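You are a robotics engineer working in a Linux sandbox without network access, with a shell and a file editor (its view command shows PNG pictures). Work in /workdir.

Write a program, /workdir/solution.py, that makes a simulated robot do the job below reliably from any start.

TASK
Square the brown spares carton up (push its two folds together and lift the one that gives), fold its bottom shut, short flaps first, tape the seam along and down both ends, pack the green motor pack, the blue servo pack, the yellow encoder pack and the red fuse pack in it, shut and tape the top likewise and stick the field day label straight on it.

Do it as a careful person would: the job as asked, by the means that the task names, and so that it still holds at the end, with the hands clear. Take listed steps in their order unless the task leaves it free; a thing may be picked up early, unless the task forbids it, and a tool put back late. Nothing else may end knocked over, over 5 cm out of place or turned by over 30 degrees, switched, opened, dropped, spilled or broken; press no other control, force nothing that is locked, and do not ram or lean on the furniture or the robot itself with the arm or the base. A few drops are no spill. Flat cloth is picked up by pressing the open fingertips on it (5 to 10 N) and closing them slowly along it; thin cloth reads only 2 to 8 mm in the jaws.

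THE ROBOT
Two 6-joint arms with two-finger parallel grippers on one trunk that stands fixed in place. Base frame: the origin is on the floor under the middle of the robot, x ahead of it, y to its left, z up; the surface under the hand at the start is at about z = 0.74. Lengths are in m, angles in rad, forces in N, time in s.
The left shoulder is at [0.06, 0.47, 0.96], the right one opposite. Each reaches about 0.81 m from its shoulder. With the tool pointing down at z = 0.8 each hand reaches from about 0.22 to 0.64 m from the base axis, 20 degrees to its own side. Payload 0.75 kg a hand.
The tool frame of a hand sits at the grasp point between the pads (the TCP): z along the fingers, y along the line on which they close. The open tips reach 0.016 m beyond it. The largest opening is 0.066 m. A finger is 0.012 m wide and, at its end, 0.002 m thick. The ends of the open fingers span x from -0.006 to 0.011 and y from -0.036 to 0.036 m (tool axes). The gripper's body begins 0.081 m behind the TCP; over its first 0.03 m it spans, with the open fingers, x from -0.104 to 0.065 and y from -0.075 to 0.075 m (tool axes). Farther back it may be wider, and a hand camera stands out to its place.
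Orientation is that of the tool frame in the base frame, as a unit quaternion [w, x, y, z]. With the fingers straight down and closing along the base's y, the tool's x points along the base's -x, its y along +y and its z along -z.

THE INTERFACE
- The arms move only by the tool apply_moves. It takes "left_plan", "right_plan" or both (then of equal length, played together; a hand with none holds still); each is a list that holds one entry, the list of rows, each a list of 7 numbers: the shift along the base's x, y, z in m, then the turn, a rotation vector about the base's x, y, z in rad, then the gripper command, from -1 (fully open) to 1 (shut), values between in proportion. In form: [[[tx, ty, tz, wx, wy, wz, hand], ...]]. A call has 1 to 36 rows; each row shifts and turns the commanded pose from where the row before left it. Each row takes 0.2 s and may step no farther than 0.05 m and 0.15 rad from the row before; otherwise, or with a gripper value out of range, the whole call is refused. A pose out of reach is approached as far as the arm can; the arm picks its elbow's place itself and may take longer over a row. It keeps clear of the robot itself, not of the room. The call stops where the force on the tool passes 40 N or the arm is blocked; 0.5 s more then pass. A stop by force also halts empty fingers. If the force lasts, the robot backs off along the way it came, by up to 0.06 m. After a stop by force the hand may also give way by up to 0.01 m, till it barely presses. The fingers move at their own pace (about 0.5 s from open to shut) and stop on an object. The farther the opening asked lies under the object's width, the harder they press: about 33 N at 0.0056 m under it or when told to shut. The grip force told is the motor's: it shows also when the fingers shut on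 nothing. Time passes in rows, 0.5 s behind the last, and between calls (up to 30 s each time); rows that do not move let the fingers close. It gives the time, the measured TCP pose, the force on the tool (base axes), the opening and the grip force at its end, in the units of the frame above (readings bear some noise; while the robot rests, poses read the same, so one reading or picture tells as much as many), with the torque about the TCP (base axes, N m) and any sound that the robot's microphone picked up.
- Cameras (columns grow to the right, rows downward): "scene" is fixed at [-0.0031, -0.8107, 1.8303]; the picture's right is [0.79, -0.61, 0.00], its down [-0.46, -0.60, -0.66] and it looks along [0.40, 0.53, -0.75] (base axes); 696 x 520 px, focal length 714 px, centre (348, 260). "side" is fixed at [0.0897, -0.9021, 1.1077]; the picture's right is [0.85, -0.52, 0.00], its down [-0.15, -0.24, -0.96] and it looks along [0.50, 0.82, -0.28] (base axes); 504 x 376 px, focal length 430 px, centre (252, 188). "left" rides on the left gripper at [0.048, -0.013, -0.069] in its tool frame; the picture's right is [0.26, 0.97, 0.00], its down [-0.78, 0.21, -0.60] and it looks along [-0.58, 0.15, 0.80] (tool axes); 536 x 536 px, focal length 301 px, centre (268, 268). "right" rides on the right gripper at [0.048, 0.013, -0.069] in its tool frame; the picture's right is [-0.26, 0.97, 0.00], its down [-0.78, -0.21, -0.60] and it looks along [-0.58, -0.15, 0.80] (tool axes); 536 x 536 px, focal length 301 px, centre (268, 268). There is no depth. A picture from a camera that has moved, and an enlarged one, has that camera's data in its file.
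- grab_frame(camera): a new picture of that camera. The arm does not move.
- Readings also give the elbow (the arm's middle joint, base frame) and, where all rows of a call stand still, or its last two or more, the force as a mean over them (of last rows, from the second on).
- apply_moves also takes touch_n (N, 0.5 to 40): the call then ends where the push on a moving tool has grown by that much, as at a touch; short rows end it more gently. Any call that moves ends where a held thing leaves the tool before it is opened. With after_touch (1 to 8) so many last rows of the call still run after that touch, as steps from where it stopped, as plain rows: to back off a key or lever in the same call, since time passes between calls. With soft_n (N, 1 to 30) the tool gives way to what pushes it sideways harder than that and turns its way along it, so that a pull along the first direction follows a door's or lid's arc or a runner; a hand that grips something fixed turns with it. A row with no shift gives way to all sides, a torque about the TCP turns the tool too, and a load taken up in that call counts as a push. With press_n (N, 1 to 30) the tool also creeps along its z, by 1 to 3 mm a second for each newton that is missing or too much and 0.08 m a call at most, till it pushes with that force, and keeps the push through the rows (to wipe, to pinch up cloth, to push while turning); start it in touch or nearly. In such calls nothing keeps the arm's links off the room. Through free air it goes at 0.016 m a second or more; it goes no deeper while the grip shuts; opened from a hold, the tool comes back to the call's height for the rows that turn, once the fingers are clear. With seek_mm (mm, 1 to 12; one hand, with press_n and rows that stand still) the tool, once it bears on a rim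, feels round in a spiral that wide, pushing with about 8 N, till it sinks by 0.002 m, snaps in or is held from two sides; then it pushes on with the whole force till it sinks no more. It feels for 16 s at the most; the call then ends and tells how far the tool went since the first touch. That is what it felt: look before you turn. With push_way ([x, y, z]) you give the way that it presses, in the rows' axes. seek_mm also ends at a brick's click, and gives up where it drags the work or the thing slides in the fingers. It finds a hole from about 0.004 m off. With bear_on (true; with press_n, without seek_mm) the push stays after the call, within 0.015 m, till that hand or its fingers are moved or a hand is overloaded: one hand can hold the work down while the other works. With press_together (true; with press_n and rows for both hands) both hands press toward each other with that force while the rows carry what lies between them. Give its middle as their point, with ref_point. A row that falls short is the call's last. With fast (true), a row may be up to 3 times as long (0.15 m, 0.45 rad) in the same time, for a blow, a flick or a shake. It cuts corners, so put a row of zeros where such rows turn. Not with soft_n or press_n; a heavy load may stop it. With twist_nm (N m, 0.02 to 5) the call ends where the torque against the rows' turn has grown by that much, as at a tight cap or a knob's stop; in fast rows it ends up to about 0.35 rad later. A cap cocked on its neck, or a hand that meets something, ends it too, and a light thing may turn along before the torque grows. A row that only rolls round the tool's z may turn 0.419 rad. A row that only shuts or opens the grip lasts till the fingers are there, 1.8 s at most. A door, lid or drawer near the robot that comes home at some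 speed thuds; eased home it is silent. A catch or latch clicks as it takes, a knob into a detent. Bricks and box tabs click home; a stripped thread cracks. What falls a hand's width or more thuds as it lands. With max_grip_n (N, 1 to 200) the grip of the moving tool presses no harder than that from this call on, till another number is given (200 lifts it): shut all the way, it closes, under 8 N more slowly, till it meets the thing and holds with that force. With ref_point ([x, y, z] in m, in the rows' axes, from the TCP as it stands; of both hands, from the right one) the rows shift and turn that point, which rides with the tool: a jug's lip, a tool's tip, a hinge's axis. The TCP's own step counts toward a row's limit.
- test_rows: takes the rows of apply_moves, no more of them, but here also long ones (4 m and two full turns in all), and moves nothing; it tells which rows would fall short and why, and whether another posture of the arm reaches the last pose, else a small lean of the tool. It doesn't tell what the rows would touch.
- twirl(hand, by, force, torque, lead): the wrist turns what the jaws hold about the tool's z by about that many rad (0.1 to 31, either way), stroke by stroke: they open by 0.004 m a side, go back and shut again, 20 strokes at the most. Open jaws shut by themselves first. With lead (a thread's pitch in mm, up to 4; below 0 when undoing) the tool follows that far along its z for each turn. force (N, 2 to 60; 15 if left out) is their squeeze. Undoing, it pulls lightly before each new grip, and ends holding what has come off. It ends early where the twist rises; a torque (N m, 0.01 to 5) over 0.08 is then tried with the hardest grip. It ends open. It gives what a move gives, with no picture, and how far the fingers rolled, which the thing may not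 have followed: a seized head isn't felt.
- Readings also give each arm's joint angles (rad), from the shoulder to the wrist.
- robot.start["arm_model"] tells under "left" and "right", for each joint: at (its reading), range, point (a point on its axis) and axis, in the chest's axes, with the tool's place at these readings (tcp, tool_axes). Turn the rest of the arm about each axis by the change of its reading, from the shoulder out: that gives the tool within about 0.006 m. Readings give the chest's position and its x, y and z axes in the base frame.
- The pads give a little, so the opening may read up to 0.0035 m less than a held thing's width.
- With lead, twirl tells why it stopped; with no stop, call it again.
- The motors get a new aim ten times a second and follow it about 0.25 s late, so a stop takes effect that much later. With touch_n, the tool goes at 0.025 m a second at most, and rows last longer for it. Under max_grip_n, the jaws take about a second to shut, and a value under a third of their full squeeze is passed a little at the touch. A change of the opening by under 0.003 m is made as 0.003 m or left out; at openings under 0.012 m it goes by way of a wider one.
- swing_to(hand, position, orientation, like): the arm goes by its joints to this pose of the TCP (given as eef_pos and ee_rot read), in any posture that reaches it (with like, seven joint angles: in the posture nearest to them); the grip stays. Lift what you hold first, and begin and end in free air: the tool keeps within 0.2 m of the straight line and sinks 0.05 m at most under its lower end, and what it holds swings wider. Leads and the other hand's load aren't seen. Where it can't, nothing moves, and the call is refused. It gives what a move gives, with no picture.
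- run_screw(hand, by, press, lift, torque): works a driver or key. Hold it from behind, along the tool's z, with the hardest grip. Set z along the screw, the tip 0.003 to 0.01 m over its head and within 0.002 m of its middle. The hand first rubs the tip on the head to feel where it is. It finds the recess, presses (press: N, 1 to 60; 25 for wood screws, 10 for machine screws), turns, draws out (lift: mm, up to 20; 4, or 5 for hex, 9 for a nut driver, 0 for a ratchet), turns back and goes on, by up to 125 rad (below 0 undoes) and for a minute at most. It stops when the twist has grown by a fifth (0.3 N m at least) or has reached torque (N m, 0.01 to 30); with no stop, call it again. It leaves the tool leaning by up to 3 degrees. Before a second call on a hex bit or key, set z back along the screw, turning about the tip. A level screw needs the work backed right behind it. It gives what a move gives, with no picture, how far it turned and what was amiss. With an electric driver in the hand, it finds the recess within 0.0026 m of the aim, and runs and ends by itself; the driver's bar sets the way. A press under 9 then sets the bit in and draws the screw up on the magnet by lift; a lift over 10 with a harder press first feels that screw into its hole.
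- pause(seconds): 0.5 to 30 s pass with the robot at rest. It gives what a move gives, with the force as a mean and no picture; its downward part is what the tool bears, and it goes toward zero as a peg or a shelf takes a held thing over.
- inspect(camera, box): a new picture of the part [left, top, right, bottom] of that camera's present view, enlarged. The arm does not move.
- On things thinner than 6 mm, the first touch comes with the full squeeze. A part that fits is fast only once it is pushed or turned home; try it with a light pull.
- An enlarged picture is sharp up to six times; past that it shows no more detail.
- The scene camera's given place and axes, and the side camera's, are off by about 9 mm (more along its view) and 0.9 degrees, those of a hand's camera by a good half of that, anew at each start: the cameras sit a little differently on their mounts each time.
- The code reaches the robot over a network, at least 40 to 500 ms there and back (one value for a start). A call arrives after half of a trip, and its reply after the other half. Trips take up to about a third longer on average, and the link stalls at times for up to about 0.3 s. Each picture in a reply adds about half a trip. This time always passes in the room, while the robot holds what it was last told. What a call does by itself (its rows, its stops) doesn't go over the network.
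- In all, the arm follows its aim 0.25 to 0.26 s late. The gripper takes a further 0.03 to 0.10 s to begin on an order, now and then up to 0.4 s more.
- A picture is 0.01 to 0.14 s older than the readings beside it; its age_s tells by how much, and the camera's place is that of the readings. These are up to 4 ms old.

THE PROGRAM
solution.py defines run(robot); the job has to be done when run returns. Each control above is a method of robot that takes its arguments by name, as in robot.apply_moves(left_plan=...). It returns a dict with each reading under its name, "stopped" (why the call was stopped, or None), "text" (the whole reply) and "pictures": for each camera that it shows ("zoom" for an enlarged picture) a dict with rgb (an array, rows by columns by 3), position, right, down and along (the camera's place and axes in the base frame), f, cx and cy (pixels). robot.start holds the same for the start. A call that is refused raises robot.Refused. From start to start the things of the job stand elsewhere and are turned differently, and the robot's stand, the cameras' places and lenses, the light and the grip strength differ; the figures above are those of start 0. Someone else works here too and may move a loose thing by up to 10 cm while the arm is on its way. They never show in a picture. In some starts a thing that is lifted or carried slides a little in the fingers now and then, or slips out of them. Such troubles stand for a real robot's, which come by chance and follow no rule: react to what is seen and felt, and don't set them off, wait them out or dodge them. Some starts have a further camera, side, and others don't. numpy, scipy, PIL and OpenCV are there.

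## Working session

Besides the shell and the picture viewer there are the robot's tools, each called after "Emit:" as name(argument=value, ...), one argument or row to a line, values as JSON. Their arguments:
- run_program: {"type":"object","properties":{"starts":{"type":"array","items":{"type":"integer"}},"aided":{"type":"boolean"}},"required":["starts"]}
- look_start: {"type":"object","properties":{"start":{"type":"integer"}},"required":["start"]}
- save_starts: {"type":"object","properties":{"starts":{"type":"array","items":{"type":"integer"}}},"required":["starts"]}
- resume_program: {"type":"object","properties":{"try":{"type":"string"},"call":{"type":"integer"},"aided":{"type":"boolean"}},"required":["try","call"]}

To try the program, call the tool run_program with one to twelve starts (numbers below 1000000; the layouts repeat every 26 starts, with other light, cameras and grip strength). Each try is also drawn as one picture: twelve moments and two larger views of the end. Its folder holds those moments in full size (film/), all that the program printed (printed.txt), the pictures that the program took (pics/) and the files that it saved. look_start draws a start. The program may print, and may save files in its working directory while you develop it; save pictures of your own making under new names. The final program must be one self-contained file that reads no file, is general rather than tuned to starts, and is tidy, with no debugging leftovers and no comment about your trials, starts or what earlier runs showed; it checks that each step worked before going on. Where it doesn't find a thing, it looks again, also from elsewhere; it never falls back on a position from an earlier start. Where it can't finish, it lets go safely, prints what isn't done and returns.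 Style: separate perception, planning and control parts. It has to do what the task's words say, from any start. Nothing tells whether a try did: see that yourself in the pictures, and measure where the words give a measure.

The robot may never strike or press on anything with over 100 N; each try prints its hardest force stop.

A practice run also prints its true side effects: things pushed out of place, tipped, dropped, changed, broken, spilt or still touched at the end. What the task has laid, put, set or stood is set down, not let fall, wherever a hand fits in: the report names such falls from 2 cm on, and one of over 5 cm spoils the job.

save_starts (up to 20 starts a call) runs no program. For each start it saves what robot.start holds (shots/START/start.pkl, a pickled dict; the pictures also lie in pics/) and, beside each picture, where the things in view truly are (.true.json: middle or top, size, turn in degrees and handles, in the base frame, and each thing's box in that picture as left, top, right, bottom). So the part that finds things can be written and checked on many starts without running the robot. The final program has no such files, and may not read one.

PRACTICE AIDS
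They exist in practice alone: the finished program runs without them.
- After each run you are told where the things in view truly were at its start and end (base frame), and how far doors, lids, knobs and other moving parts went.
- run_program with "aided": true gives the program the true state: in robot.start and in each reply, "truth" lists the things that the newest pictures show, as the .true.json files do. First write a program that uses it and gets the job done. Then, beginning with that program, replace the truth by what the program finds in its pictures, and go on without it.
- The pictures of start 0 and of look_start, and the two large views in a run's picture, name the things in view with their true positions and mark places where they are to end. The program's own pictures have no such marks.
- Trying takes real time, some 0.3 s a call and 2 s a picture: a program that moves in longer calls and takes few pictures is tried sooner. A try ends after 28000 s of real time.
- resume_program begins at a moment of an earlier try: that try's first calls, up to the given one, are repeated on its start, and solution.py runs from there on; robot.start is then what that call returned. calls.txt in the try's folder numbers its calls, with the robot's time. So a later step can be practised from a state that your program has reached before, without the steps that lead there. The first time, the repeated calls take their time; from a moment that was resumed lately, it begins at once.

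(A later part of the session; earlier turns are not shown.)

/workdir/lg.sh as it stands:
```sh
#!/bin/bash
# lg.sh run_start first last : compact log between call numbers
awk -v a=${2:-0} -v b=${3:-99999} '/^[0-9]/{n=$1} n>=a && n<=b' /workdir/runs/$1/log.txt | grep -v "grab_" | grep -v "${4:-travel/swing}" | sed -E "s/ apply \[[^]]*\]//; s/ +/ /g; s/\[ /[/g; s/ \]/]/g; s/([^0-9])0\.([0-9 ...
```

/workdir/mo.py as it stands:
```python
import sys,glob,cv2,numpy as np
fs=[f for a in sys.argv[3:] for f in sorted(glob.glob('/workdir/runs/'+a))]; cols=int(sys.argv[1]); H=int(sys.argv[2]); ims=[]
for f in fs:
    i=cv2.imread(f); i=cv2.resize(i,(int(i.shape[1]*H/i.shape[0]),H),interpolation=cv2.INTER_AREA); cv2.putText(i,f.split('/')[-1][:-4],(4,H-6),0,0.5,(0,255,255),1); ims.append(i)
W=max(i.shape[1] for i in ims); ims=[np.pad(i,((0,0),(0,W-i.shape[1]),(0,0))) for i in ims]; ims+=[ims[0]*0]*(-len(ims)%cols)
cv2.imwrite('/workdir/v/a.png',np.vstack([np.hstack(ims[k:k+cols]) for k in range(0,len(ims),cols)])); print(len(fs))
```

```bash
cd /workdir; W=330 ./lg.sh 073_start8 294 380 "set_jaws" | head -60; python3 mo.py 3 536 "073_start8/s_*.png"
```

```text
295 573s begin/travel/swing |l p[.282 -.069 1.021] e[-2 0 1] f[-1 5 -1] g66
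297 578s begin/travel/swing |r p[.47 -.341 1.017] e[0 -4 1] f[-5 1 0] g66
302 584s slide/carry/reach |l p[.294 -.084 .862] e[-1 1 3] f[0 -1 2] g45 |r p[.459 -.324 .858] e[-1 -2 2] f[1 0 1] g45
303 585s carry/reach/settle |l p[.294 -.083 .857] e[-1 1 -2] f[-1 5 0] g45 |r p[.461 -.321 .855] e[2 1 -1] f[-5 0 1] g45
304 586s carry/reach/settle |l p[.295 -.085 .86] e[1 -1 0] f[0 3 -1] g45 |r p[.458 -.322 .853] e[-2 0 -4] f[6 -1 -2] g45
305 588s g/slide/carry |l p[.304 -.107 .851] e[-3 -5 2] f[-11 17 1] g45 |r p[.447 -.315 .844] e[0 -11 -3] f[13 -11 -2] g45
306 591s g/slide/carry |l p[.319 -.095 .844] e[0 -4 -5] f[-2 6 -2] g45 |r p[.423 -.325 .844] e[0 -11 -3] f[10 -13 -3] g45
307 592s g/slide/carry |l p[.319 -.095 .844] e[0 -4 -3] f[-6 14 0] g45 |r p[.423 -.325 .843] e[0 -12 -1] f[6 -12 2] g45
308 596s g/slide/carry |l p[.3 -.056 1.017] e[-3 -1 -2] f[0 0 -3] g45 |r p[.439 -.351 1.014] e[-1 -2 -2] f[1 1 -3] g45
309 597s begin/travel/swing |l p[.263 .031 1.095] e[0 -1 -1] f[2 -4 2] g45
312 603s begin/travel/swing |r p[.237 -.318 1.172] e[-1 -2 0] f[2 1 2] g45
# find_carton carton(.376 -.202 26.4) inv [81. 84. 52. 61.] .1s TRUE in [.372, -.192, .911] y-62.0 tNone bb=52 bw=92 fb=52 ft=0 lb=89 lt=13 lw=87 rb=93 rw=87
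315 inspe {'camera': 'scene', 'box': [70, 109, 516, 442]} 604s g/<lambda>/snap
316 608s begin/travel/swing |r p[.335 -.58 .971] e[-1 -2 -1] f[0 0 1] g66
# find_gun (.433 -.630 15.9) .2s 
318 612s begin/travel/swing |r p[.402 -.66 .931] e[0 -3 0] f[-3 2 0] g66
322 616s tape/take_gun/reach |r p[.401 -.658 .796] e[-1 -1 0] f[0 0 1] g52
323 617s take_gun/reach/settle |r p[.403 -.656 .794] e[0 1 -2] f[1 0 1] g52
324 618s take_gun/reach/settle |r p[.404 -.658 .796] e[1 -1 0] f[0 -1 -3] g52
325 620s <lambda>/tape/take_gun |r p[.402 -.657 .762] e[-1 0 1] f[-4 2 12] g52
327 625s <lambda>/tape/take_gun |r p[.404 -.659 .933] e[2 -2 2] f[1 -1 -7] g22
328 628s rest/travel/swing |l p[.329 .36 1.06] e[-1 0 0] f[2 -1 1] g66
329 630s begin/travel/swing |r p[.369 -.641 1.063] e[2 -3 3] f[1 -1 -6] g22
330 638s begin/travel/swing |r p[.46 -.421 1.103] e[1 -1 3] f[4 1 -4] g22
331 641s begin/travel/swing |r p[.429 -.283 1.135] e[1 -2 4] f[3 2 -3] g22
332 645s begin/travel/swing |l p[.352 -.155 1.056] e[-4 0 1] f[-4 6 -2] g66
# find_held_gun (.437 -.317 -63.1) .2s 
337 649s begin/travel/swing |r p[.426 -.284 1.136] e[1 -1 4] f[4 2 -4] g22
338 650s <lambda>/tape/run_tape |l p[.353 -.156 .987] e[-4 -1 2] f[0 -2 1] g66
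339 652s <lambda>/tape/run_tape |l p[.354 -.154 .935] e[-2 1 0] f[2 -3 20] g66
340 655s tape/run_tape/reach |r p[.421 -.275 1.041] e[1 -2 5] f[0 -1 -2] g22
341 656s run_tape/reach/settle |r p[.419 -.272 1.035] e[-1 0 -1] f[0 0 -2] g22
342 658s g/meet/roll |r p[.414 -.26 1.037] e[3 -3 0] f[1 -8 -3] g22
# met carton(.377 -.202 26.4) inv [90. 90. 90. 90.] [1. -7.8 -2.8]
343 665s tape/run_tape/roll |r p[.381 -.191 1.098] e[3 -2 -6] f[0 -3 5] g22 || heard: rip, rip
344 667s <lambda>/tape/run_tape |l p[.352 -.148 .967] e[0 -3 2] f[4 -6 -1] g66
346 671s <lambda>/tape/run_tape |l p[.404 -.121 .935] e[2 1 1] f[2 -3 18] g0
347 678s tape/run_tape/roll |r p[.279 .012 1.047] e[2 -2 -3] f[1 -4 2] g22 || heard: rip, rip, rip, rip, rip
348 683s tape/run_tape/roll |r p[.252 .054 1.028] e[-5 1 10] f[-1 2 0] g22
349 684s tape/run_tape/settle |r p[.255 .054 1.017] e[-3 1 -1] f[-1 -4 -4] g22 || heard: rip
350 685s g/meet/roll |r p[.261 .043 1.006] e[0 -4 -11] f[-3 11 -6] g22 || heard: rip
351 686s g/meet/roll |r p[.262 .041 1.008] e[0 -3 -10] f[-3 11 -6] g22
352 687s g/meet/roll |r p[.262 .039 1.009] e[-2 -2 -8] f[-4 12 -5] g22
# met carton(.380 -.209 26.4) inv [90. 90. 90. 90.] [-3.6 11.5 -5.3]
353 695s tape/run_tape/roll |r p[.287 -.005 1.042] e[1 -2 7] f[0 -5 -4] g23 || heard: rip, snap
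354 698s <lambda>/tape/run_tape |l p[.403 -.121 1.013] e[1 1 -6] f[1 0 -3] g0
355 703s tape/run_tape/roll |r p[.427 -.288 1.156] e[1 -2 5] f[4 3 -3] g23
356 711s begin/travel/swing |r p[.29 -.581 1.055] e[1 -2 2] f[2 -1 -3] g22
357 715s begin/travel/swing |r p[.244 -.572 1.062] e[1 -2 2] f[2 -2 -3] g22
358 717s begin/travel/swing |r p[.402 -.659 .935] e[2 -3 3] f[-2 1 -4] g22
359 719s tape/return_gun/reach |r p[.402 -.658 .799] e[1 -2 2] f[0 0 -2] g22
360 720s return_gun/reach/settle |r p[.399 -.657 .795] e[-2 -1 -1] f[-1 0 -2] g22
361 721s return_gun/reach/settle |r p[.401 -.654 .795] e[0 2 -2] f[2 -2 -8] g22
362 723s <lambda>/tape/return_gun |r p[.403 -.656 .765] e[3 1 3] f[-3 2 1] g22
363 724s <lambda>/tape/return_gun |r p[.404 -.656 .763] e[4 1 4] f[1 0 14] g22
365 729s <lambda>/tape/return_gun |r p[.401 -.66 .931] e[0 -4 -1] f[1 0 -2] g52
366 732s begin/travel/swing |l p[.271 .022 1.083] e[0 0 0] f[3 -4 2] g0
369 738s begin/travel/swing |r p[.242 -.324 1.161] e[0 -3 1] f[0 0 -2] g52
# find_carton carton(.380 -.206 30.7) inv [81. 81. 90. 73.] .1s TRUE in [.375, -.196, .911] y-58.0 tNone bb=90 bw=92 fb=90 ft=0 lb=90 lt=13 lw=87 rb=92 rw=87
372 742s begin/travel/swing |l p[.268 -.016 1.023] e[0 1 0] f[-2 5 -3] g66
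3
```

View /workdir/v/a.png

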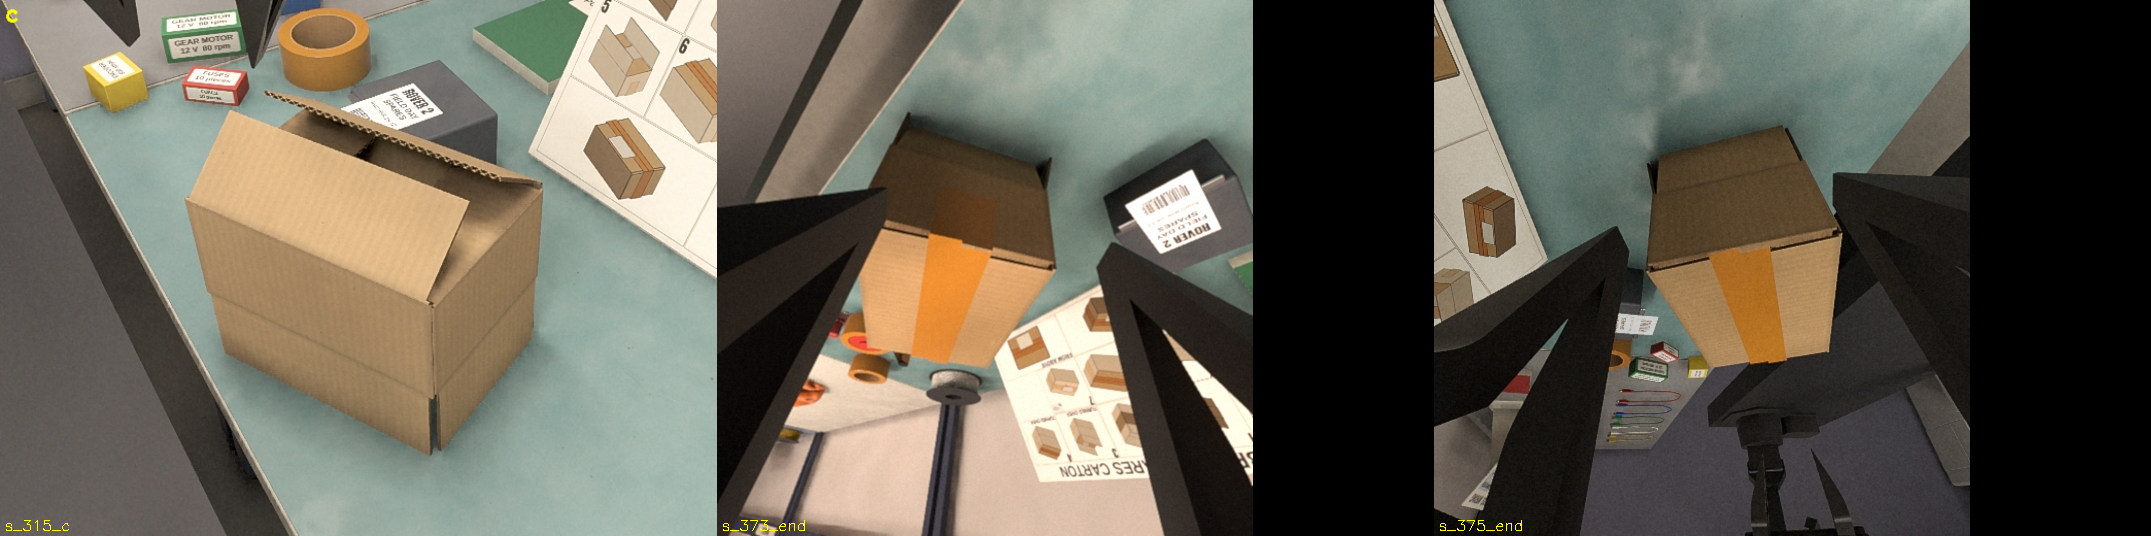

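```bash
cd /workdir && ls && ls src && wc -l src/* && cat /tmp/dry.out | tail -30 && cat exp/r.py
```

```text
__pycache__
ba1.py
ba2.py
ba3.py
ba4.py
cal
dry.py
dry.sh
dry2.py
ed.py
exp
fit2.py
fit3.py
fit4.py
fitk.py
ft.py
ft2.py
ft3.py
ft4.py
k2.py
k3.py
k4.py
k5.py
kin.py
lay.py
lg.sh
lib.py
mk.sh
mo.py
mont.py
pics
runs
shots
sm.sh
solution.py
src
src_exp
src_old
st.py
start0
sub.py
summ.py
t1.py
t10.py
t11.py
t12.py
t13.py
t14.py
t15.py
t16.py
t17.py
t18.py
t19.py
t2.py
t20.py
t21.py
t22.py
t23.py
t24.py
t25.py
t26.py
t27.py
t28.py
t29.py
t3.py
t4.py
t5.py
t6.py
t7.py
t8.py
t9.py
t_ik.py
v
a_geom.py
b_things.py
c_view.py
d_see.py
e_moves.py
f_plan.py
g_rig.py
h_hands.py
j_job.py
y_dev.py
   248 src/a_geom.py
   171 src/b_things.py
   161 src/c_view.py
   350 src/d_see.py
   283 src/e_moves.py
   460 src/f_plan.py
   202 src/g_rig.py
   158 src/h_hands.py
   405 src/j_job.py
   163 src/y_dev.py
  2601 total
0 ok 926 101 (-0.005, ['fold', 'bend']) (np.float64(0.25), ['tape', 'run_tape']) lrllllllll cpu16
2 ok 945 104 (-0.005, ['fold', 'bend']) (np.float64(0.25), ['tape', 'run_tape']) lrllllllll cpu31
3 ok 975 117 (-0.005, ['fold', 'bend']) (np.float64(0.27), ['tape', 'run_tape']) lrllllll cpu43
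5 ok 971 108 (-0.005, ['fold', 'bend']) (np.float64(0.27), ['tape', 'run_tape']) lrllllllll cpu26
8 ok 1009 124 (-0.005, ['fold', 'bend']) (np.float64(0.21), ['tape', 'run_tape']) lrllll cpu82
9 making room: there is no room to turn the flat carton ['make_room', 'way'] 8 0 (1,) (0,) lr cpu4
11 ok 872 97 (-0.005, ['fold', 'bend']) (np.float64(0.33), ['tape', 'run_tape']) lrllllllll cpu40
12 ok 922 99 (-0.005, ['fold', 'bend']) (np.float64(0.27), ['tape', 'run_tape']) lrllllll cpu23
13 ok 1071 126 (-0.005, ['fold', 'bend']) (np.float64(0.25), ['tape', 'run_tape']) lrllllll cpu43
17 ok 976 114 (-0.005, ['fold', 'bend']) (np.float64(0.27), ['tape', 'run_tape']) lrllllllll cpu37
20 ok 912 101 (-0.005, ['fold', 'bend']) (np.float64(0.27), ['tape', 'run_tape']) lrllllllll cpu20
24 ok 984 115 (-0.006, ['fold', 'bend']) (np.float64(0.25), ['tape', 'run_tape']) lrllllll cpu60
def hook(job,tap):
    after(job,'meet',lambda: tap.say('met',describe(job.carton),job.rig['right'].force))
    after(job,'look_at_end',None) if 0 else 0
    for n in ('slide','turn_over','spread'): after(job,n,lambda: snap(tap,'c','scene',job.carton.frame((0,0,0.1)),0.6))
    f=Scout.look_at_end
    def g(self,side):
        s=f(self,side); cv2.imwrite('s_%03d_end.png'%tap.n,s.view.rgb[...,::-1]); return s
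    Scout.look_at_end=g
    Job.attempt=lambda self,w,step: (step(),True)[1]
def run(robot): dev_run(robot, until=8, hook=hook, state='063_start8:294')
```

```bash
cd /workdir && cat src/a_geom.py src/b_things.py src/e_moves.py
```

```text
import collections
import copy
import functools
import heapq
import itertools
import math

import cv2
import numpy as np
from scipy.spatial import cKDTree
from scipy.spatial.transform import Rotation


class Trouble(Exception):
    """A step could not be done or did not pass its check."""


# ======================================================================
# Geometry
# ======================================================================

X, Y, Z = np.eye(3)
SIDES = ("left", "right")
SIGN = {"left": 1, "right": -1}
OTHER = {"left": "right", "right": "left"}
rad = math.radians


def vec(*values):
    return np.array(values, float)


def norm(v):
    return math.hypot(*v)


def unit(v):
    return np.asarray(v, float) / norm(v)


def cross(a, b):
    return vec(a[1] * b[2] - a[2] * b[1], a[2] * b[0] - a[0] * b[2], a[0] * b[1] - a[1] * b[0])


def from_rotvec(w):
    return cv2.Rodrigues(np.array(w, float))[0]


def to_rotvec(R):
    return cv2.Rodrigues(R)[0].ravel()


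def turn(axis, angle):
    return from_rotvec(unit(axis) * angle)


def wrap(angle, period=2 * math.pi):
    return (angle + period / 2) % period - period / 2


def heading(angle):
    return vec(math.cos(angle), math.sin(angle), 0.0)


def bearing(v):
    return math.atan2(v[1], v[0])


def axes_zy(z, y):
    """The rotation with this z axis whose y axis lies nearest to y."""
    z = unit(z)
    y = unit(np.asarray(y, float) - z * np.dot(y, z))
    return np.array([cross(y, z), y, z]).T


def axes_zx(z, x):
    """The rotation with this z axis whose x axis lies nearest to x."""
    return axes_zy(z, cross(z, x))


class Pose:
    """A rigid frame: origin p and axes R. As a goal for a hand it may carry a force and a moment to exert."""

    def __init__(self, p=(0, 0, 0), R=None, load=None):
        self.p = np.array(p, float)
        self.R = np.eye(3) if R is None else np.array(R, float)
        self.load = np.zeros(6) if load is None else load

    def __mul__(self, other):
        return Pose(self.p + self.R @ other.p, self.R @ other.R)

    def __call__(self, points):
        return np.asarray(points, float) @ self.R.T + self.p

    def inv(self):
        return Pose(-self.R.T @ self.p, self.R.T)

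    def shifted(self, d):
        return Pose(self.p + d, self.R, self.load)

    def pushing(self, force, point=None):
        arm = np.zeros(3) if point is None else point - self.p
        return Pose(self.p, self.R, self.load + vec(*force, *cross(arm, force)))

    def slack(self):
        return Pose(self.p, self.R)

    def turned(self, R, about=None):
        about = self.p if about is None else about
        return Pose(about + R @ (self.p - about), R @ self.R)

    def toward(self, other, s):
        w = to_rotvec(other.R @ self.R.T)
        return Pose(self.p + s * (other.p - self.p), from_rotvec(s * w) @ self.R,
                    self.load + s * (other.load - self.load))

    def gap(self, other):
        return norm(other.p - self.p), norm(to_rotvec(other.R @ self.R.T))

    @property
    def yaw(self):
        return bearing(self.R[:, 0])


def flat_pose(x, y, z, yaw):
    return Pose((x, y, z), turn(Z, yaw))


def along(path, step=0.03, angle=0.25):
    """Near poses along the straight lines between a path's waypoints."""
    poses = [path[0]]
    for a, b in zip(path, path[1:]):
        count = 1 + int(max(np.divide(a.gap(b), (step, angle))))
        poses += [a.toward(b, k / count) for k in range(1, count)] + [b]
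    return poses


# How the soft joints behave, from the shoulder to the wrist.
JOINT_STIFFNESS = vec(75, 190, 150, 44, 42, 10)  # N m/rad
JOINT_FRICTION = vec(2.5, 11, 8, 3.5, 4, 4) / 1000  # rad that a moving joint trails by
JOINT_SAG = vec(0, 2.7, 2.7, 10, 6, 2) / 1000  # rad for each N m of the arm's own weight


class ArmModel:
    """Kinematics of one arm, from the joint axes that the robot reports."""

    def __init__(self, model, chest):
        used = [i for i, a in enumerate(model["axis"]) if norm(a) > 0.5]
        self.used = used
        self.at = np.array(model["at"])[used]
        self.ranges = self.limits = np.array(model["range"])[used]
        self.points = np.array(model["point"])[used] + chest
        self.axes = np.array([unit(model["axis"][i]) for i in used])
        axes = np.array(model["tool_axes"]).T
        self.tool = Pose(np.array(model["tcp"]) + chest, axes_zy(axes[:, 2], axes[:, 1]))
        self.shoulder = self.points[1]
        self.upper = norm(self.points[2] - self.points[1])
        self.fore = norm(self.points[4] - self.points[2])
        self.hand = norm(self.tool.p - self.points[4])
        self.zero, points, axes = self.chain(np.zeros(6))
        self.senses = np.sign(axes[[0, 3, 5], 2]).tolist()
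        rise = points[2] - self.shoulder
        self.crook = math.atan2(rise[0], rise[2])

    def chain(self, q):
        """The tool's pose, a point on each joint's axis, and the axes."""
        move, points, axes = Pose(), [], []
        for point, axis, change in zip(self.points, self.axes, q - self.at):
            points.append(move(point))
            axes.append(move.R @ axis)
            R = from_rotvec(axis * change)
            move = move * Pose(point - R @ point, R)
        return move * self.tool, np.array(points), np.array(axes)

    def solve(self, pose):
        """Both wrist postures that reach the pose with the elbow up; limits are not applied."""
        d = pose.p - self.hand * pose.R[:, 2] - self.shoulder
        reach = norm(d)
        if not 0.1 < reach < self.upper + self.fore - 1e-4:
            return []
        lift = math.acos((self.upper ** 2 + reach ** 2 - self.fore ** 2) / (2 * self.upper * reach))
        drop = math.acos((self.fore ** 2 + reach ** 2 - self.upper ** 2) / (2 * self.fore * reach))
        slope, swing = math.asin(d[2] / reach), bearing(d)
        q2 = math.pi / 2 - self.crook - slope - lift
        q3 = math.pi / 2 - (slope - drop) - q2
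        rest = (turn(Z, swing) @ turn(Y, q2 + q3)).T @ pose.R @ self.zero.R.T
        bend = math.acos(min(1.0, max(-1.0, rest[2, 2])))
        first, last = math.atan2(rest[1, 2], rest[0, 2]), math.atan2(rest[2, 1], -rest[2, 0])
        s1, s4, s6 = self.senses
        return [vec(s1 * swing, q2, q3, s4 * wrap(first + flip), sign * bend, s6 * wrap(last + flip))
                for flip, sign in ((0.0, 1), (math.pi, -1))]

    def elbows(self, wrists):
        """Where the elbow is for each of these places of the wrist."""
        reach = np.linalg.norm(wrists - self.shoulder, axis=1, keepdims=True)
        way = (wrists - self.shoulder) / reach
        up = (Z - way * way[:, 2:]) / np.sqrt(1 - way[:, 2:] ** 2)
        ahead = (self.upper ** 2 + reach ** 2 - self.fore ** 2) / (2 * reach)
        return self.shoulder + ahead * way + np.sqrt(np.maximum(self.upper ** 2 - ahead ** 2, 0)) * up

    def room(self, q):
        """How far (rad) the nearest joint is from its limit."""
        return float(min((q - self.limits[:, 0]).min(), (self.limits[:, 1] - q).min()))

    def follow(self, poses, q):
        """Joint angles along a run of near poses, starting from q; None where one is out of reach."""
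        track = []
        for pose in poses:
            options = [q + wrap(s - q) for s in self.solve(pose)]
            if not options:
                return None
            q = min(options, key=lambda s: np.abs(s - q).max())
            track.append(q)
        return np.array(track)

    @staticmethod
    def stops(a, b):
        """The joint angles on the way between two postures. A wrist that has to bend the other way does so by itself."""
        if a[4] * b[4] > 0:
            return np.array([a, b])
        stops = np.array([a, *[np.add(a, np.subtract(b, a) * a[4] / (a[4] - b[4]))] * 2, b])
        stops[1:3, 4] = np.copysign(0.22, (a[4], b[4]))
        return stops

    def rate(self, path, now=None):
        """The best wrist posture for a path: its margin (1 is ample, under 0 fails) and its first joint angles."""
        slack = self.upper + self.fore - max(norm(p.p - self.hand * p.R[:, 2] - self.shoulder) for p in path)
        if slack < 0.005:
            return -1.0 + slack, None
        poses, best = along(path, 0.05), (False, -1.0, None)
        for first in self.solve(poses[0]):
            track = self.follow(poses, first)
            if track is not None:
                margin = min((self.room(track) - 0.05) / 0.2, (np.abs(track[:, 4]).min() - 0.1) / 0.2,
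                             (slack - 0.005) / 0.025)
                kept = now is not None and margin > 0.3 and now[4] * first[4] > 0
                best = max(best, (kept, margin, first), key=lambda option: option[:2])
        return best[1:]

    def give(self, q, load):
        """How far beyond q the joints have to aim to bear the arm's weight and exert the load."""
        tool, points, axes = self.chain(q)
        weight = np.zeros(6)
        for mass, centre, n in ((0.8, points[1:3].mean(0), 2), (0.75, points[[2, 4]].mean(0), 3),
                                (0.75, points[4] + 0.09 * tool.R[:, 2], 6)):
            weight[:n] += (np.cross(centre - points[:n], -9.81 * mass * Z) * axes[:n]).sum(1)
        torque = ((np.cross(tool.p - points, load[:3]) + load[3:]) * axes).sum(1)
        return torque / JOINT_STIFFNESS - JOINT_SAG * weight


# ======================================================================
# The things of the job
# ======================================================================

TABLE = 0.74


class Block:
    """A box with its middle at a pose."""

    SIGNS = np.array(list(itertools.product((-0.5, 0.5), repeat=3)))

    def __init__(self, pose, size):
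        self.pose, self.size = pose, np.array(size, float)

    @classmethod
    def spanning(cls, frame, *ranges):
        return cls(frame * Pose(np.mean(ranges, 1)), np.ptp(ranges, 1))

    def corners(self):
        return self.pose(self.SIGNS * self.size)

    def blocks(self):
        return [self]

    def pieces(self):
        return [self.corners()]

    def surface(self):
        """Points all over its faces."""
        steps = np.stack(np.meshgrid(*(np.linspace(-0.5, 0.5, 2 + int(s / 0.035)) for s in self.size)), -1)
        return self.pose(steps[np.abs(steps).max(-1) == 0.5] * self.size)

    def spun(self, quarters):
        """The same box, with its frame turned about z."""
        return Block(self.pose * flat_pose(0, 0, 0, quarters * math.pi / 2), self.size[[quarters % 2, 1 - quarters % 2, 2]])

    def distance(self, points):
        """How far points are outside the box; negative inside."""
        beyond = np.abs(self.pose.inv()(points)) - self.size / 2
        return np.linalg.norm(np.maximum(beyond, 0), axis=-1) + np.minimum(beyond.max(-1), 0)


def standing_on(level, size, x, y, yaw):
    return Block(flat_pose(x, y, level + size[2] / 2, yaw), size)


def drum(frame, x, y, radius, low, high):
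    """Points round an upright cylinder."""
    return frame([vec(x, y, z) + radius * heading(k * math.pi / 12) for k in range(24) for z in (low, high)])


PACKS = {"green": (0.096, 0.042, 0.040), "blue": (0.062, 0.046, 0.034),
         "yellow": (0.054, 0.048, 0.038), "red": (0.066, 0.038, 0.024)}

# The carton: its walls between the creases, and its flaps. The short flaps hinge a little nearer the middle.
LONG, SHORT, TALL, FLAP, BOARD = 0.22, 0.15, 0.102, 0.075, 0.0035
INSET = 0.004
FLAT = 0.03  # the angle of the short walls as it comes
END, SIDE = LONG / 2 + BOARD, SHORT / 2 + BOARD  # from the standing carton's middle to its outer faces


class Sleeve:
    """The lying carton, with its short walls raised by an angle.

    Its frame is on the table under the long wall that lies on it: x runs to the fold that lifts, y to the top end.
    """

    def __init__(self, frame, angle=FLAT):
        self.frame, self.angle = frame, angle
        self.rise = SHORT * vec(math.cos(angle), 0, math.sin(angle))
        self.middle = frame * Pose(X * self.rise[0] / 2)

    @classmethod
    def flat(cls, x, y, yaw):
        return cls(flat_pose(x, y, TABLE, yaw) * Pose(-X * SHORT / 2))

    def pieces(self):
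        """The corners of its walls and of its flaps."""
        half = LONG / 2 + BOARD * math.sin(self.angle)
        return [self.frame([vec(x, y, z) + k * self.rise for x in (-length, length) for y in (-width, width)
                            for z in (0, 2 * BOARD + 0.001) for k in (0, 1)])
                for length, width in ((half, TALL / 2), (half - 0.003, TALL / 2 + FLAP - 0.001))]

    def blocks(self):
        across = (-TALL / 2 - FLAP, TALL / 2 + FLAP)
        return ([Block.spanning(self.frame * Pose(k * self.rise), (-END, END), across, (0, 2 * BOARD)) for k in (0, 1)]
                + [Block.spanning(self.frame * Pose((x, 0, BOARD), turn(Y, -self.angle)), (0, SHORT), across, (-BOARD, BOARD))
                   for x in (-LONG / 2, LONG / 2)])


class Carton:
    """The standing carton. Its frame is on the table under its middle: x across the seam, y along it.

    The upper flaps' angles (0 upright, a quarter turn shut) are those at +y, -y, +x and -x.
    """

    def __init__(self, frame, inverted, flaps):
        self.frame, self.inverted, self.flaps = frame, inverted, np.array(flaps, float)
        self.hinge = TALL + (FLAP if inverted else BOARD / 2)
        self.top = self.hinge + BOARD / 2

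    def moved(self, frame):
        return Carton(frame, self.inverted, self.flaps)

    def folded(self, *degrees):
        return Carton(self.frame, self.inverted, np.radians(degrees))

    def blocks(self):
        parts = [Block.spanning(self.frame, (-SIDE, SIDE), (-END, END), (0, self.hinge))]
        for k, angle in enumerate(self.flaps):
            reach, width, height = (END, SHORT, self.hinge - INSET) if k < 2 else (SIDE, LONG, self.hinge)
            hinge = (self.frame * flat_pose(0, 0, height, rad((90, -90, 0, 180)[k]))
                     * Pose((reach - BOARD / 2, 0, 0), turn(Y, -angle)))
            parts.append(Block.spanning(hinge, (-BOARD / 2, BOARD / 2), (-width / 2, width / 2), (0, FLAP)))
        return parts

    def pieces(self):
        return [block.corners() for block in self.blocks()]


# The tape gun in its own frame, as it lies: x from the handle to the roller, z up along the roll's axis.
GUN_LEVEL = 0.029
GUN_WEIGHT, GUN_BALANCE = 4.5, vec(0.025, 0.005, 0)
GUN_HUB = vec(0.0345, 0.008, 0)
GUN_ROLLER, ROLLER_RADIUS = vec(0.1415, -0.0505, 0), 0.012


class Gun:
    def __init__(self, frame):
        self.frame = frame
        self.handle = Block.spanning(frame, (-0.153, -0.027), (-0.0265, -0.008), (-0.017, 0.017))

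    def roll(self):
        return drum(self.frame, *GUN_HUB[:2], 0.054, -0.024, 0.024)

    def blocks(self):
        return [self.handle, Block.spanning(self.frame, (-0.03, 0.088), (-0.046, 0.062), (-0.029, 0.029)),
                Block.spanning(self.frame, (0.08, 0.154), (-0.063, -0.02), (-0.029, 0.029))]

    def pieces(self):
        """Its red parts."""
        return [drum(self.frame, *GUN_HUB[:2], 0.0365, 0.026, 0.027), self.handle.corners()]
< truncated lines 394-396 >
...eder.
LABEL = (0.093, 0.062, 0.0)
FEEDER_HEIGHT = 0.075


class Feeder:
    def __init__(self, frame):
        self.frame = frame  # that of the label which it offers

    def blocks(self):
        return [Block.spanning(self.frame, (-0.022, 0.096), (-0.045, 0.045), (-FEEDER_HEIGHT, 0)),
                Block.spanning(self.frame, (-LABEL[0] / 2, 0), (-LABEL[1] / 2, LABEL[1] / 2), (-0.035, 0))]

    def pieces(self):
        return [Block(self.frame, LABEL).corners()]


# Each thing has blocks, which cover it, and convex pieces, which show in its colour.
COLOURS = {**{name: name for name in PACKS}, "carton": "brown", "gun": "red", "feeder": "white"}
TITLES = {**{name: name + " pack" for name in PACKS}, "carton": "carton", "gun": "tape gun", "feeder": "label"}


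def middle(thing):
    return np.concatenate(thing.pieces()).mean(0)


# ======================================================================
# Planning: the paths on which the hands work on the things. Angles given as plain numbers are in degrees.
# ======================================================================

MAX_GAP = 0.066
TIP = vec(0.0025, 0, 0.016)  # the point between the fingertips, in the tool frame
CAMERA, CAMERA_AIM = vec(0.048, 0, -0.069), 31  # where a hand's camera sits, and how far off the tool's z it sees best


def tip_at(R, point):
    return Pose(point - R @ TIP, R)


def lean(toward, tilt):
    """The tool's axes when it leans back from upright toward a direction; the jaws close across that direction."""
    way, c, s = heading(bearing(toward)), math.cos(rad(tilt)), math.sin(rad(tilt))
    return axes_zx(-s * way - c * Z, c * way - s * Z)


def watching(target, toward, distance, slant):
    """The pose from which a hand's camera looks at a target, standing off toward a direction."""
    eye = target - distance * lean(toward, slant)[:, 2]
    R = lean(toward, slant - CAMERA_AIM)
    return Pose(eye - R @ CAMERA, R)


# For the left hand (the right one mirrors it): its place, the point of the table that it points at, and its roll.
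SURVEY = (((0.36, 0.34, 1.08), (0.38, 0.33), 0), ((0.25, 0.35, 1.05), (0.45, 0.3), -30),
          ((0.3, 0.2, 1.15), (0.58, 0), 0), ((0.36, 0.14, 1.12), (0.42, -0.12), 0),
          ((0.4, 0.18, 1.1), (0.4, 0.14), 0), ((0.5, 0.22, 0.98), (0.56, 0.08), 0),
          ((0.5, 0.32, 1.0), (0.42, 0.12), -70), ((0.42, 0.12, 0.95), (0.44, 0.05), -110),
          ((0.34, 0.13, 0.97), (0.5, 0.16), -60), ((0.28, 0.28, 0.96), (0.44, 0.15), 70),
          ((0.44, 0.15, 1.0), (0.38, 0.1), 100), ((0.46, 0.4, 1.04), (0.45, 0.2), 120),
          ((0.36, 0.55, 1.08), (0.44, 0.58), 20), ((0.45, 0.58, 1.06), (0.45, 0.6), -60))


def surveying(side, shoulder):
    """Poses from which a hand's camera sees the table from many sides; the two hands keep out of each other's way."""
    poses, mirror = [], vec(1, SIGN[side], 1)
    for place, target, roll in SURVEY[::SIGN[side]]:
        way = mirror * (vec(*target, TABLE) - place)
        poses.append(Pose(mirror * place, turn(way, SIGN[side] * rad(roll))
                          @ axes_zx(way, (shoulder - mirror * place) * (1, 1, 0))))
    return poses


def dragging(start, goal, spot, shoulder, tilt, force=9):
    """Fingertips pressed on a spot of the flat carton take it from one place to another."""
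    frames = [start.middle.toward(goal.middle, k) for k in np.linspace(0, 1, 5)]
    toward = frames[2].inv()(shoulder) - spot
    poses = [frame * tip_at(lean(toward, tilt), spot + Z * 0.009) for frame in frames]
    pulls = [0.5 * force * unit(b.p - a.p + 1e-6) for a, b in zip(poses, poses[1:])]
    return ([poses[0].shifted(Z * 0.09), poses[0].shifted(Z * 0.012), poses[0].pushing(-Z * force)]
            + [pose.pushing(pull - Z * force) for pose, pull in zip(poses[1:], pulls)]
            + [poses[-1].shifted(Z * 0.012), poses[-1].shifted(Z * 0.09)])


def at_fold(frame, side, x, z, tilt=40, inward=0.0, down=0.0):
    """Shut fingers that point at one of the lying carton's two outer folds."""
    way = SIGN[side] * frame.R[:, 0]
    R = axes_zy(way * math.tan(rad(tilt)) - Z, -frame.R[:, 0])
    return tip_at(R, frame((x, 0, z))).pushing(inward * way - down * Z)


def at_rising_fold(frame, angle, inward=0.0, down=0.0, outside=0.0, above=0.0):
    x, z = vec(LONG / 2 + outside, 0.002 + above) + SHORT * heading(rad(angle))[:2]
    return at_fold(frame, "right", x, z, 40 - 0.3 * min(angle, 60), inward, down)


FOLD_PUSH = ((2, 14), (8, 14), (15, 10), (30, 6), (50, 4), (70, 3), (90, 3))  # angle and force as the fold rises
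OVERBEND = (100, 112, 125, 134)
STOP_AT_FOLD = -LONG / 2 - 0.006  # where the left fingers stand, for the carton to be pushed against
BESIDE_FOLDS = {"left": -LONG / 2 - 0.022, "right": LONG / 2 + SHORT + 0.022}


def squaring(frame):
    """The outline of both hands' moves in squaring the carton up."""
    paths = {side: [at_fold(frame, side, x, z) for z in (0.1, 0.004)] for side, x in BESIDE_FOLDS.items()}
    paths["left"] += [at_fold(frame, "left", STOP_AT_FOLD, 0.004)] + leaving_fold(frame)
    paths["right"] += [at_rising_fold(frame, angle) for angle in (2, 30, 60, 90) + OVERBEND]
    return paths


def leaving_fold(frame):
    return [at_fold(frame, "left", -0.13, 0.035), at_fold(frame, "left", -0.26, 0.14)]


def clamp_axis(carton):
    """The line on which both hands hold the carton between them: the y axis of this frame."""
    if isinstance(carton, Sleeve):
        return carton.middle * flat_pose(0, 0, carton.rise[2] / 2 + BOARD, math.pi / 2)
    return carton.frame.shifted(Z * (0.095 if carton.inverted else 0.084))


def fork(side, axis, roll, out=0.0, force=0.0, tilt=13):
    """Parted fingertips on one end of the carton; the y axis of the frame runs from hand to hand."""
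    way = SIGN[side] * axis.R[:, 1]
    R = turn(axis.R[:, 1], rad(roll)) @ lean(way, 90 - tilt * math.cos(rad(roll)))
    return tip_at(R, axis.p + way * (END + out)).pushing(-force * way)


def carrying(side, start, goal, first, roll, tilt, force=8):
    """One hand's part in moving the carton between both hands, rolling it over on the way or else sliding it."""
    def pose(axis, done, out=0.0, push=0.0, up=0.0):
        return fork(side, axis.shifted(Z * up), first + done * roll, out, push, tilt)

    ends = [Pose((*end.p[:2], TABLE + 0.16), end.R) if roll else end for end in (start, goal)]
    return ([pose(start, 0, 0.04, up=0.17), pose(start, 0, 0.022, up=0.01), pose(start, 0, 0.003), pose(start, 0, 0, force)]
            + [pose(ends[0].toward(ends[1], k), k, 0, force) for k in np.linspace(0, 1, 9)]
            + [pose(goal, 1, 0, force, -0.002), pose(goal, 1, 0.022, up=0.01), pose(goal, 1, 0.04, up=0.17)])


def on_flap(carton, way, angle, radius, off, shift=0.0):
    """A point by the flap that hinges toward a direction: so far from the hinge and off its outer face; and its normal."""
    short = abs(way @ carton.frame.R[:, 1]) > 0.5
    hinge = carton.frame((0, shift, carton.hinge - INSET * short)) + way * ((END if short else SIDE) - BOARD / 2)
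    c, s = math.cos(rad(angle)), math.sin(rad(angle))
    normal = c * way + s * Z
    return hinge + radius * (c * Z - s * way) + off * normal, normal


# The paths on the flaps have two poses on the way in and three on the way out. The hand leans by so much more than usual.


def folding_short(carton, side, more):
    """Bends a short flap far into the carton, so that it stays down. The hand rights itself to clear the hinge."""
    way = SIGN[side] * carton.frame.R[:, 1]
    first = min(math.degrees(carton.flaps[SIDES.index(side)]), 0) - 20

    def pose(angle, force=0.0):
        point, normal = on_flap(carton, way, angle, np.interp(angle, (0, 40), (0.056, 0.036)), 0.005)
        return tip_at(lean(way, np.interp(angle, (100, 150), (31, 15)) + more), point).pushing(-force * normal)

    return ([pose(first).shifted(Z * 0.08), pose(first)]
            + [pose(angle, np.interp(angle, (0, 53), (0, 7))) for angle in np.linspace(0, 156, 11)]
            + [pose(100), pose(55), pose(55).shifted(Z * 0.09)])


def folding_long(carton, side, more):
    """Folds a long flap down: the left hand the far one, the right hand the near one."""
    way = SIGN[side] * carton.frame.R[:, 0]
    R = lean(SIGN[side] * carton.frame.R[:, 1], 45 + 10 * SIGN[side] + more)
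    first = min(math.degrees(carton.flaps[2 + SIDES.index(side)]), 0) - 15

    def pose(angle, force=0.0):
        edge, _ = on_flap(carton, way, angle, FLAP, 0, 0.05 - SIGN[side] * 0.012)
        c, s = math.cos(rad(max(angle, 0))), math.sin(rad(max(angle, 0)))
        return tip_at(R, edge + (0.017 * s + 0.01 * c) * way + (0.006 * s - 0.017 * c) * Z).pushing(
            -force * (c * way + s * Z))

    start = pose(first).shifted(way * 0.01)
    return ([start.shifted(Z * 0.07), start]
            + [pose(angle, np.interp(angle, (-50, 30), (0, 6))) for angle in np.linspace(first, 90, 10)]
            + [pose(70), pose(30), pose(30).shifted(Z * 0.06)])


def spreading(carton, side, more):
    """Bends a long flap outward, so that a hand fits into the carton."""
    way = SIGN[side] * carton.frame.R[:, 0]
    R = lean(SIGN[side] * carton.frame.R[:, 1], 35 + 10 * SIGN[side] + more)

    def pose(angle, force=0.0):
        point, normal = on_flap(carton, way, -angle, 0.056, -0.004, 0.07)
        return tip_at(R, point).pushing(force * normal)

    start = pose(-max(math.degrees(carton.flaps[2 + SIDES.index(side)]), 0)).shifted(-way * 0.015)
    return ([start.shifted(Z * 0.07), start]
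            + [pose(angle, np.interp(angle, (0, 53), (0, 6))) for angle in np.linspace(0, 108, 8)]
            + [pose(70), pose(40), pose(40).shifted(Z * 0.08)])


def holding_flaps(carton):
    """The open left fingers press both long flaps flat."""
    pose = carton.frame * tip_at(lean(heading(rad(75)), 55), vec(0, 0.04, carton.top + 0.005))
    return [pose.shifted(Z * 0.12), pose.shifted(Z * 0.05), pose.pushing(-Z * 12)]


def holding_aside(carton):
    """The shut left fingers keep the far flap down, beside the tape's way."""
    pose = carton.frame * tip_at(lean(heading(rad(52)), 62), vec(0.05, 0.05, carton.top + 0.005))
    return [pose.shifted(Z * 0.035), pose.shifted(Z * 0.003), pose.pushing(-Z * 9)]


def gun_grip(tilt=31):
    """The right hand's pose in the gun's frame."""
    return Pose((-0.037, -0.018, -0.008), lean(-X, tilt))


def sagged(grip, times=1.0):
    """The grip once the lifted gun has sagged in the jaws."""
    return grip.toward(Pose((0.005, -0.002, 0.001), turn(Y, rad(6))).inv() * grip, times)


def fetching(pose):
    """The way down to the lying gun."""
    return [pose.shifted(Z * 0.17), pose.shifted(Z * 0.035), pose]


# The roller's way over the carton: its place along the seam and over the top, the gun's slope, and the forces with
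# which it presses along the seam and down. The hand rests between these runs.
NEAR, FAR = -END - ROLLER_RADIUS, END + ROLLER_RADIUS
TAPE_RUNS = {
    "come": ((NEAR - 0.03, 0.04, 60, 0, 0), (NEAR - 0.018, -0.055, 60, 0, 0)),
    "meet near end": ((NEAR, -0.055, 60, 5, 0),),
    "climb": ((NEAR, -0.015, 60, 5, 0), (NEAR, 0, 60, 2, -2), (NEAR + 0.004, 0.02, 60, 0, -2), (0.015 - END, 0.02, 60, 1, 0),
              (0.018 - END, ROLLER_RADIUS, 60, 0, 8), (-0.05, ROLLER_RADIUS, 60, 0, 8)),
    "run": ((0.04, ROLLER_RADIUS, 45, 0, 8), (0.098, ROLLER_RADIUS, 30, 0, 8)),
    "round": ((0.108, ROLLER_RADIUS, 25, 0, 4), (END + 0.003, 0.011, 25, 0, 1), (FAR + 0.007, 0.004, 25, 0, 0),
              (FAR + 0.007, -0.008, 25, 0, 0)),
    "meet far end": ((FAR, -0.008, 25, -4, 0),),
    "cut": ((FAR, -0.025, 26, -4, 0), (FAR, -0.05, 36, -4, 0), (FAR, -0.056, 55, -3, 0), (FAR + 0.01, -0.065, 55, 0, 0),
            (FAR + 0.025, -0.05, 55, 0, 0)),
    "leave": ((FAR + 0.028, 0.03, 55, 0, 0), (0.05, 0.07, 60, 0, 0), (-0.15, 0.06, 60, 0, 0))}


def taping(carton, grip, runs=TAPE_RUNS):
    """The right hand's path for these runs of a taping."""
    seam = carton.frame.R[:, 1]

    def pose(place, height, slope, forward, down):
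        roller, (c, s, _) = carton.frame((0, place, carton.top + height)), heading(rad(slope))
        R = axes_zx(-carton.frame.R[:, 0], -c * seam - s * Z)
        return (Pose(roller - R @ GUN_ROLLER, R) * grip).pushing(forward * seam - down * Z, roller)

    return [pose(*point) for run in runs for point in TAPE_RUNS[run]]


def pack_grip(size, tilt=8, sideways=0):
    """The hand's pose in a pack's frame: the jaws close along its y, and the hand leans toward its x."""
    return tip_at(turn(X, rad(sideways)) @ lean(X, tilt), Z * (size[2] / 2 - 0.016))


# Where the packs go, in the middle of the carton where the short flaps pass them: across the seam, and on what.
LAYOUT = {"green": (0.029, None), "blue": (-0.031, None), "yellow": (-0.033, "blue"), "red": (0.036, "green")}


def stowed(carton, name, sizes):
    """A pack's frame as the hand lets go of it in the carton, and as it then lies.

    On the floor a pack lies along the seam and goes in tilted, for the hand to clear the wall; on top it lies across.
    """
    across, below = LAYOUT[name]
    size, level = sizes[name], 2 * BOARD + (sizes[below][2] if below else 0)
    lying = carton.frame * flat_pose(across, 0, level + size[2] / 2, rad(180 if below else -90))
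    tilt = 0.0 if below else math.copysign(rad(10), across)
    return lying.turned(turn(carton.frame.R[:, 1], -tilt)).shifted(Z * abs(tilt) * size[1] / 2), lying


def descent(pose, height=0.09):
    """The way down to a pose along the tool's own axis."""
    return [pose.shifted(-pose.R[:, 2] * height), pose.shifted(-pose.R[:, 2] * 0.03), pose]


def label_grip(pitch, flip, skew=0):
    """The hand's pose in the label's frame as it pinches the free end."""
    R = turn(Z, rad(skew)) @ axes_zx(vec(1, 0, -math.tan(rad(pitch))), flip * Y)
    return tip_at(R, vec(0.018 - LABEL[0] / 2, 0, -0.003))


def peeling(label, flip, skew):
    """Three poses to the label's free end, and three away with it."""
    pose = label * label_grip(20, flip, skew)
    back = -unit(pose.R[:, 2] * (1, 1, 0))
    return ([pose.shifted(0.05 * back + 0.1 * Z), pose.shifted(0.04 * back), pose]
            + [pose.shifted(label.R @ vec(-x, 0, z)) for x, z in ((0.03, 0.015), (0.08, 0.06), (0.08, 0.14))])


def laying(place, flip, skew):
    """Four poses lower the hanging label so that its far end lands first; in three more the fingers draw off it."""
    R = label_grip(35, flip, skew).R

    def pose(height, back=0.0):
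        return place * tip_at(R, vec(LABEL[0] / 2 - math.sqrt(0.075 ** 2 - min(height, 0.05) ** 2) - back, 0, height))

    return [pose(0.1), pose(0.055), pose(0.03), pose(0.004), pose(0.006, 0.02), pose(0.015, 0.05), pose(0.08, 0.09)]


def dabbing(place, x, tilt):
    """Parted fingertips press the label on, leaning toward its far end."""
    pose = place * tip_at(lean(X, tilt), X * x)
    return [pose.shifted(Z * 0.015), pose.pushing(-Z * 8), pose.shifted(Z * 0.015)]
```

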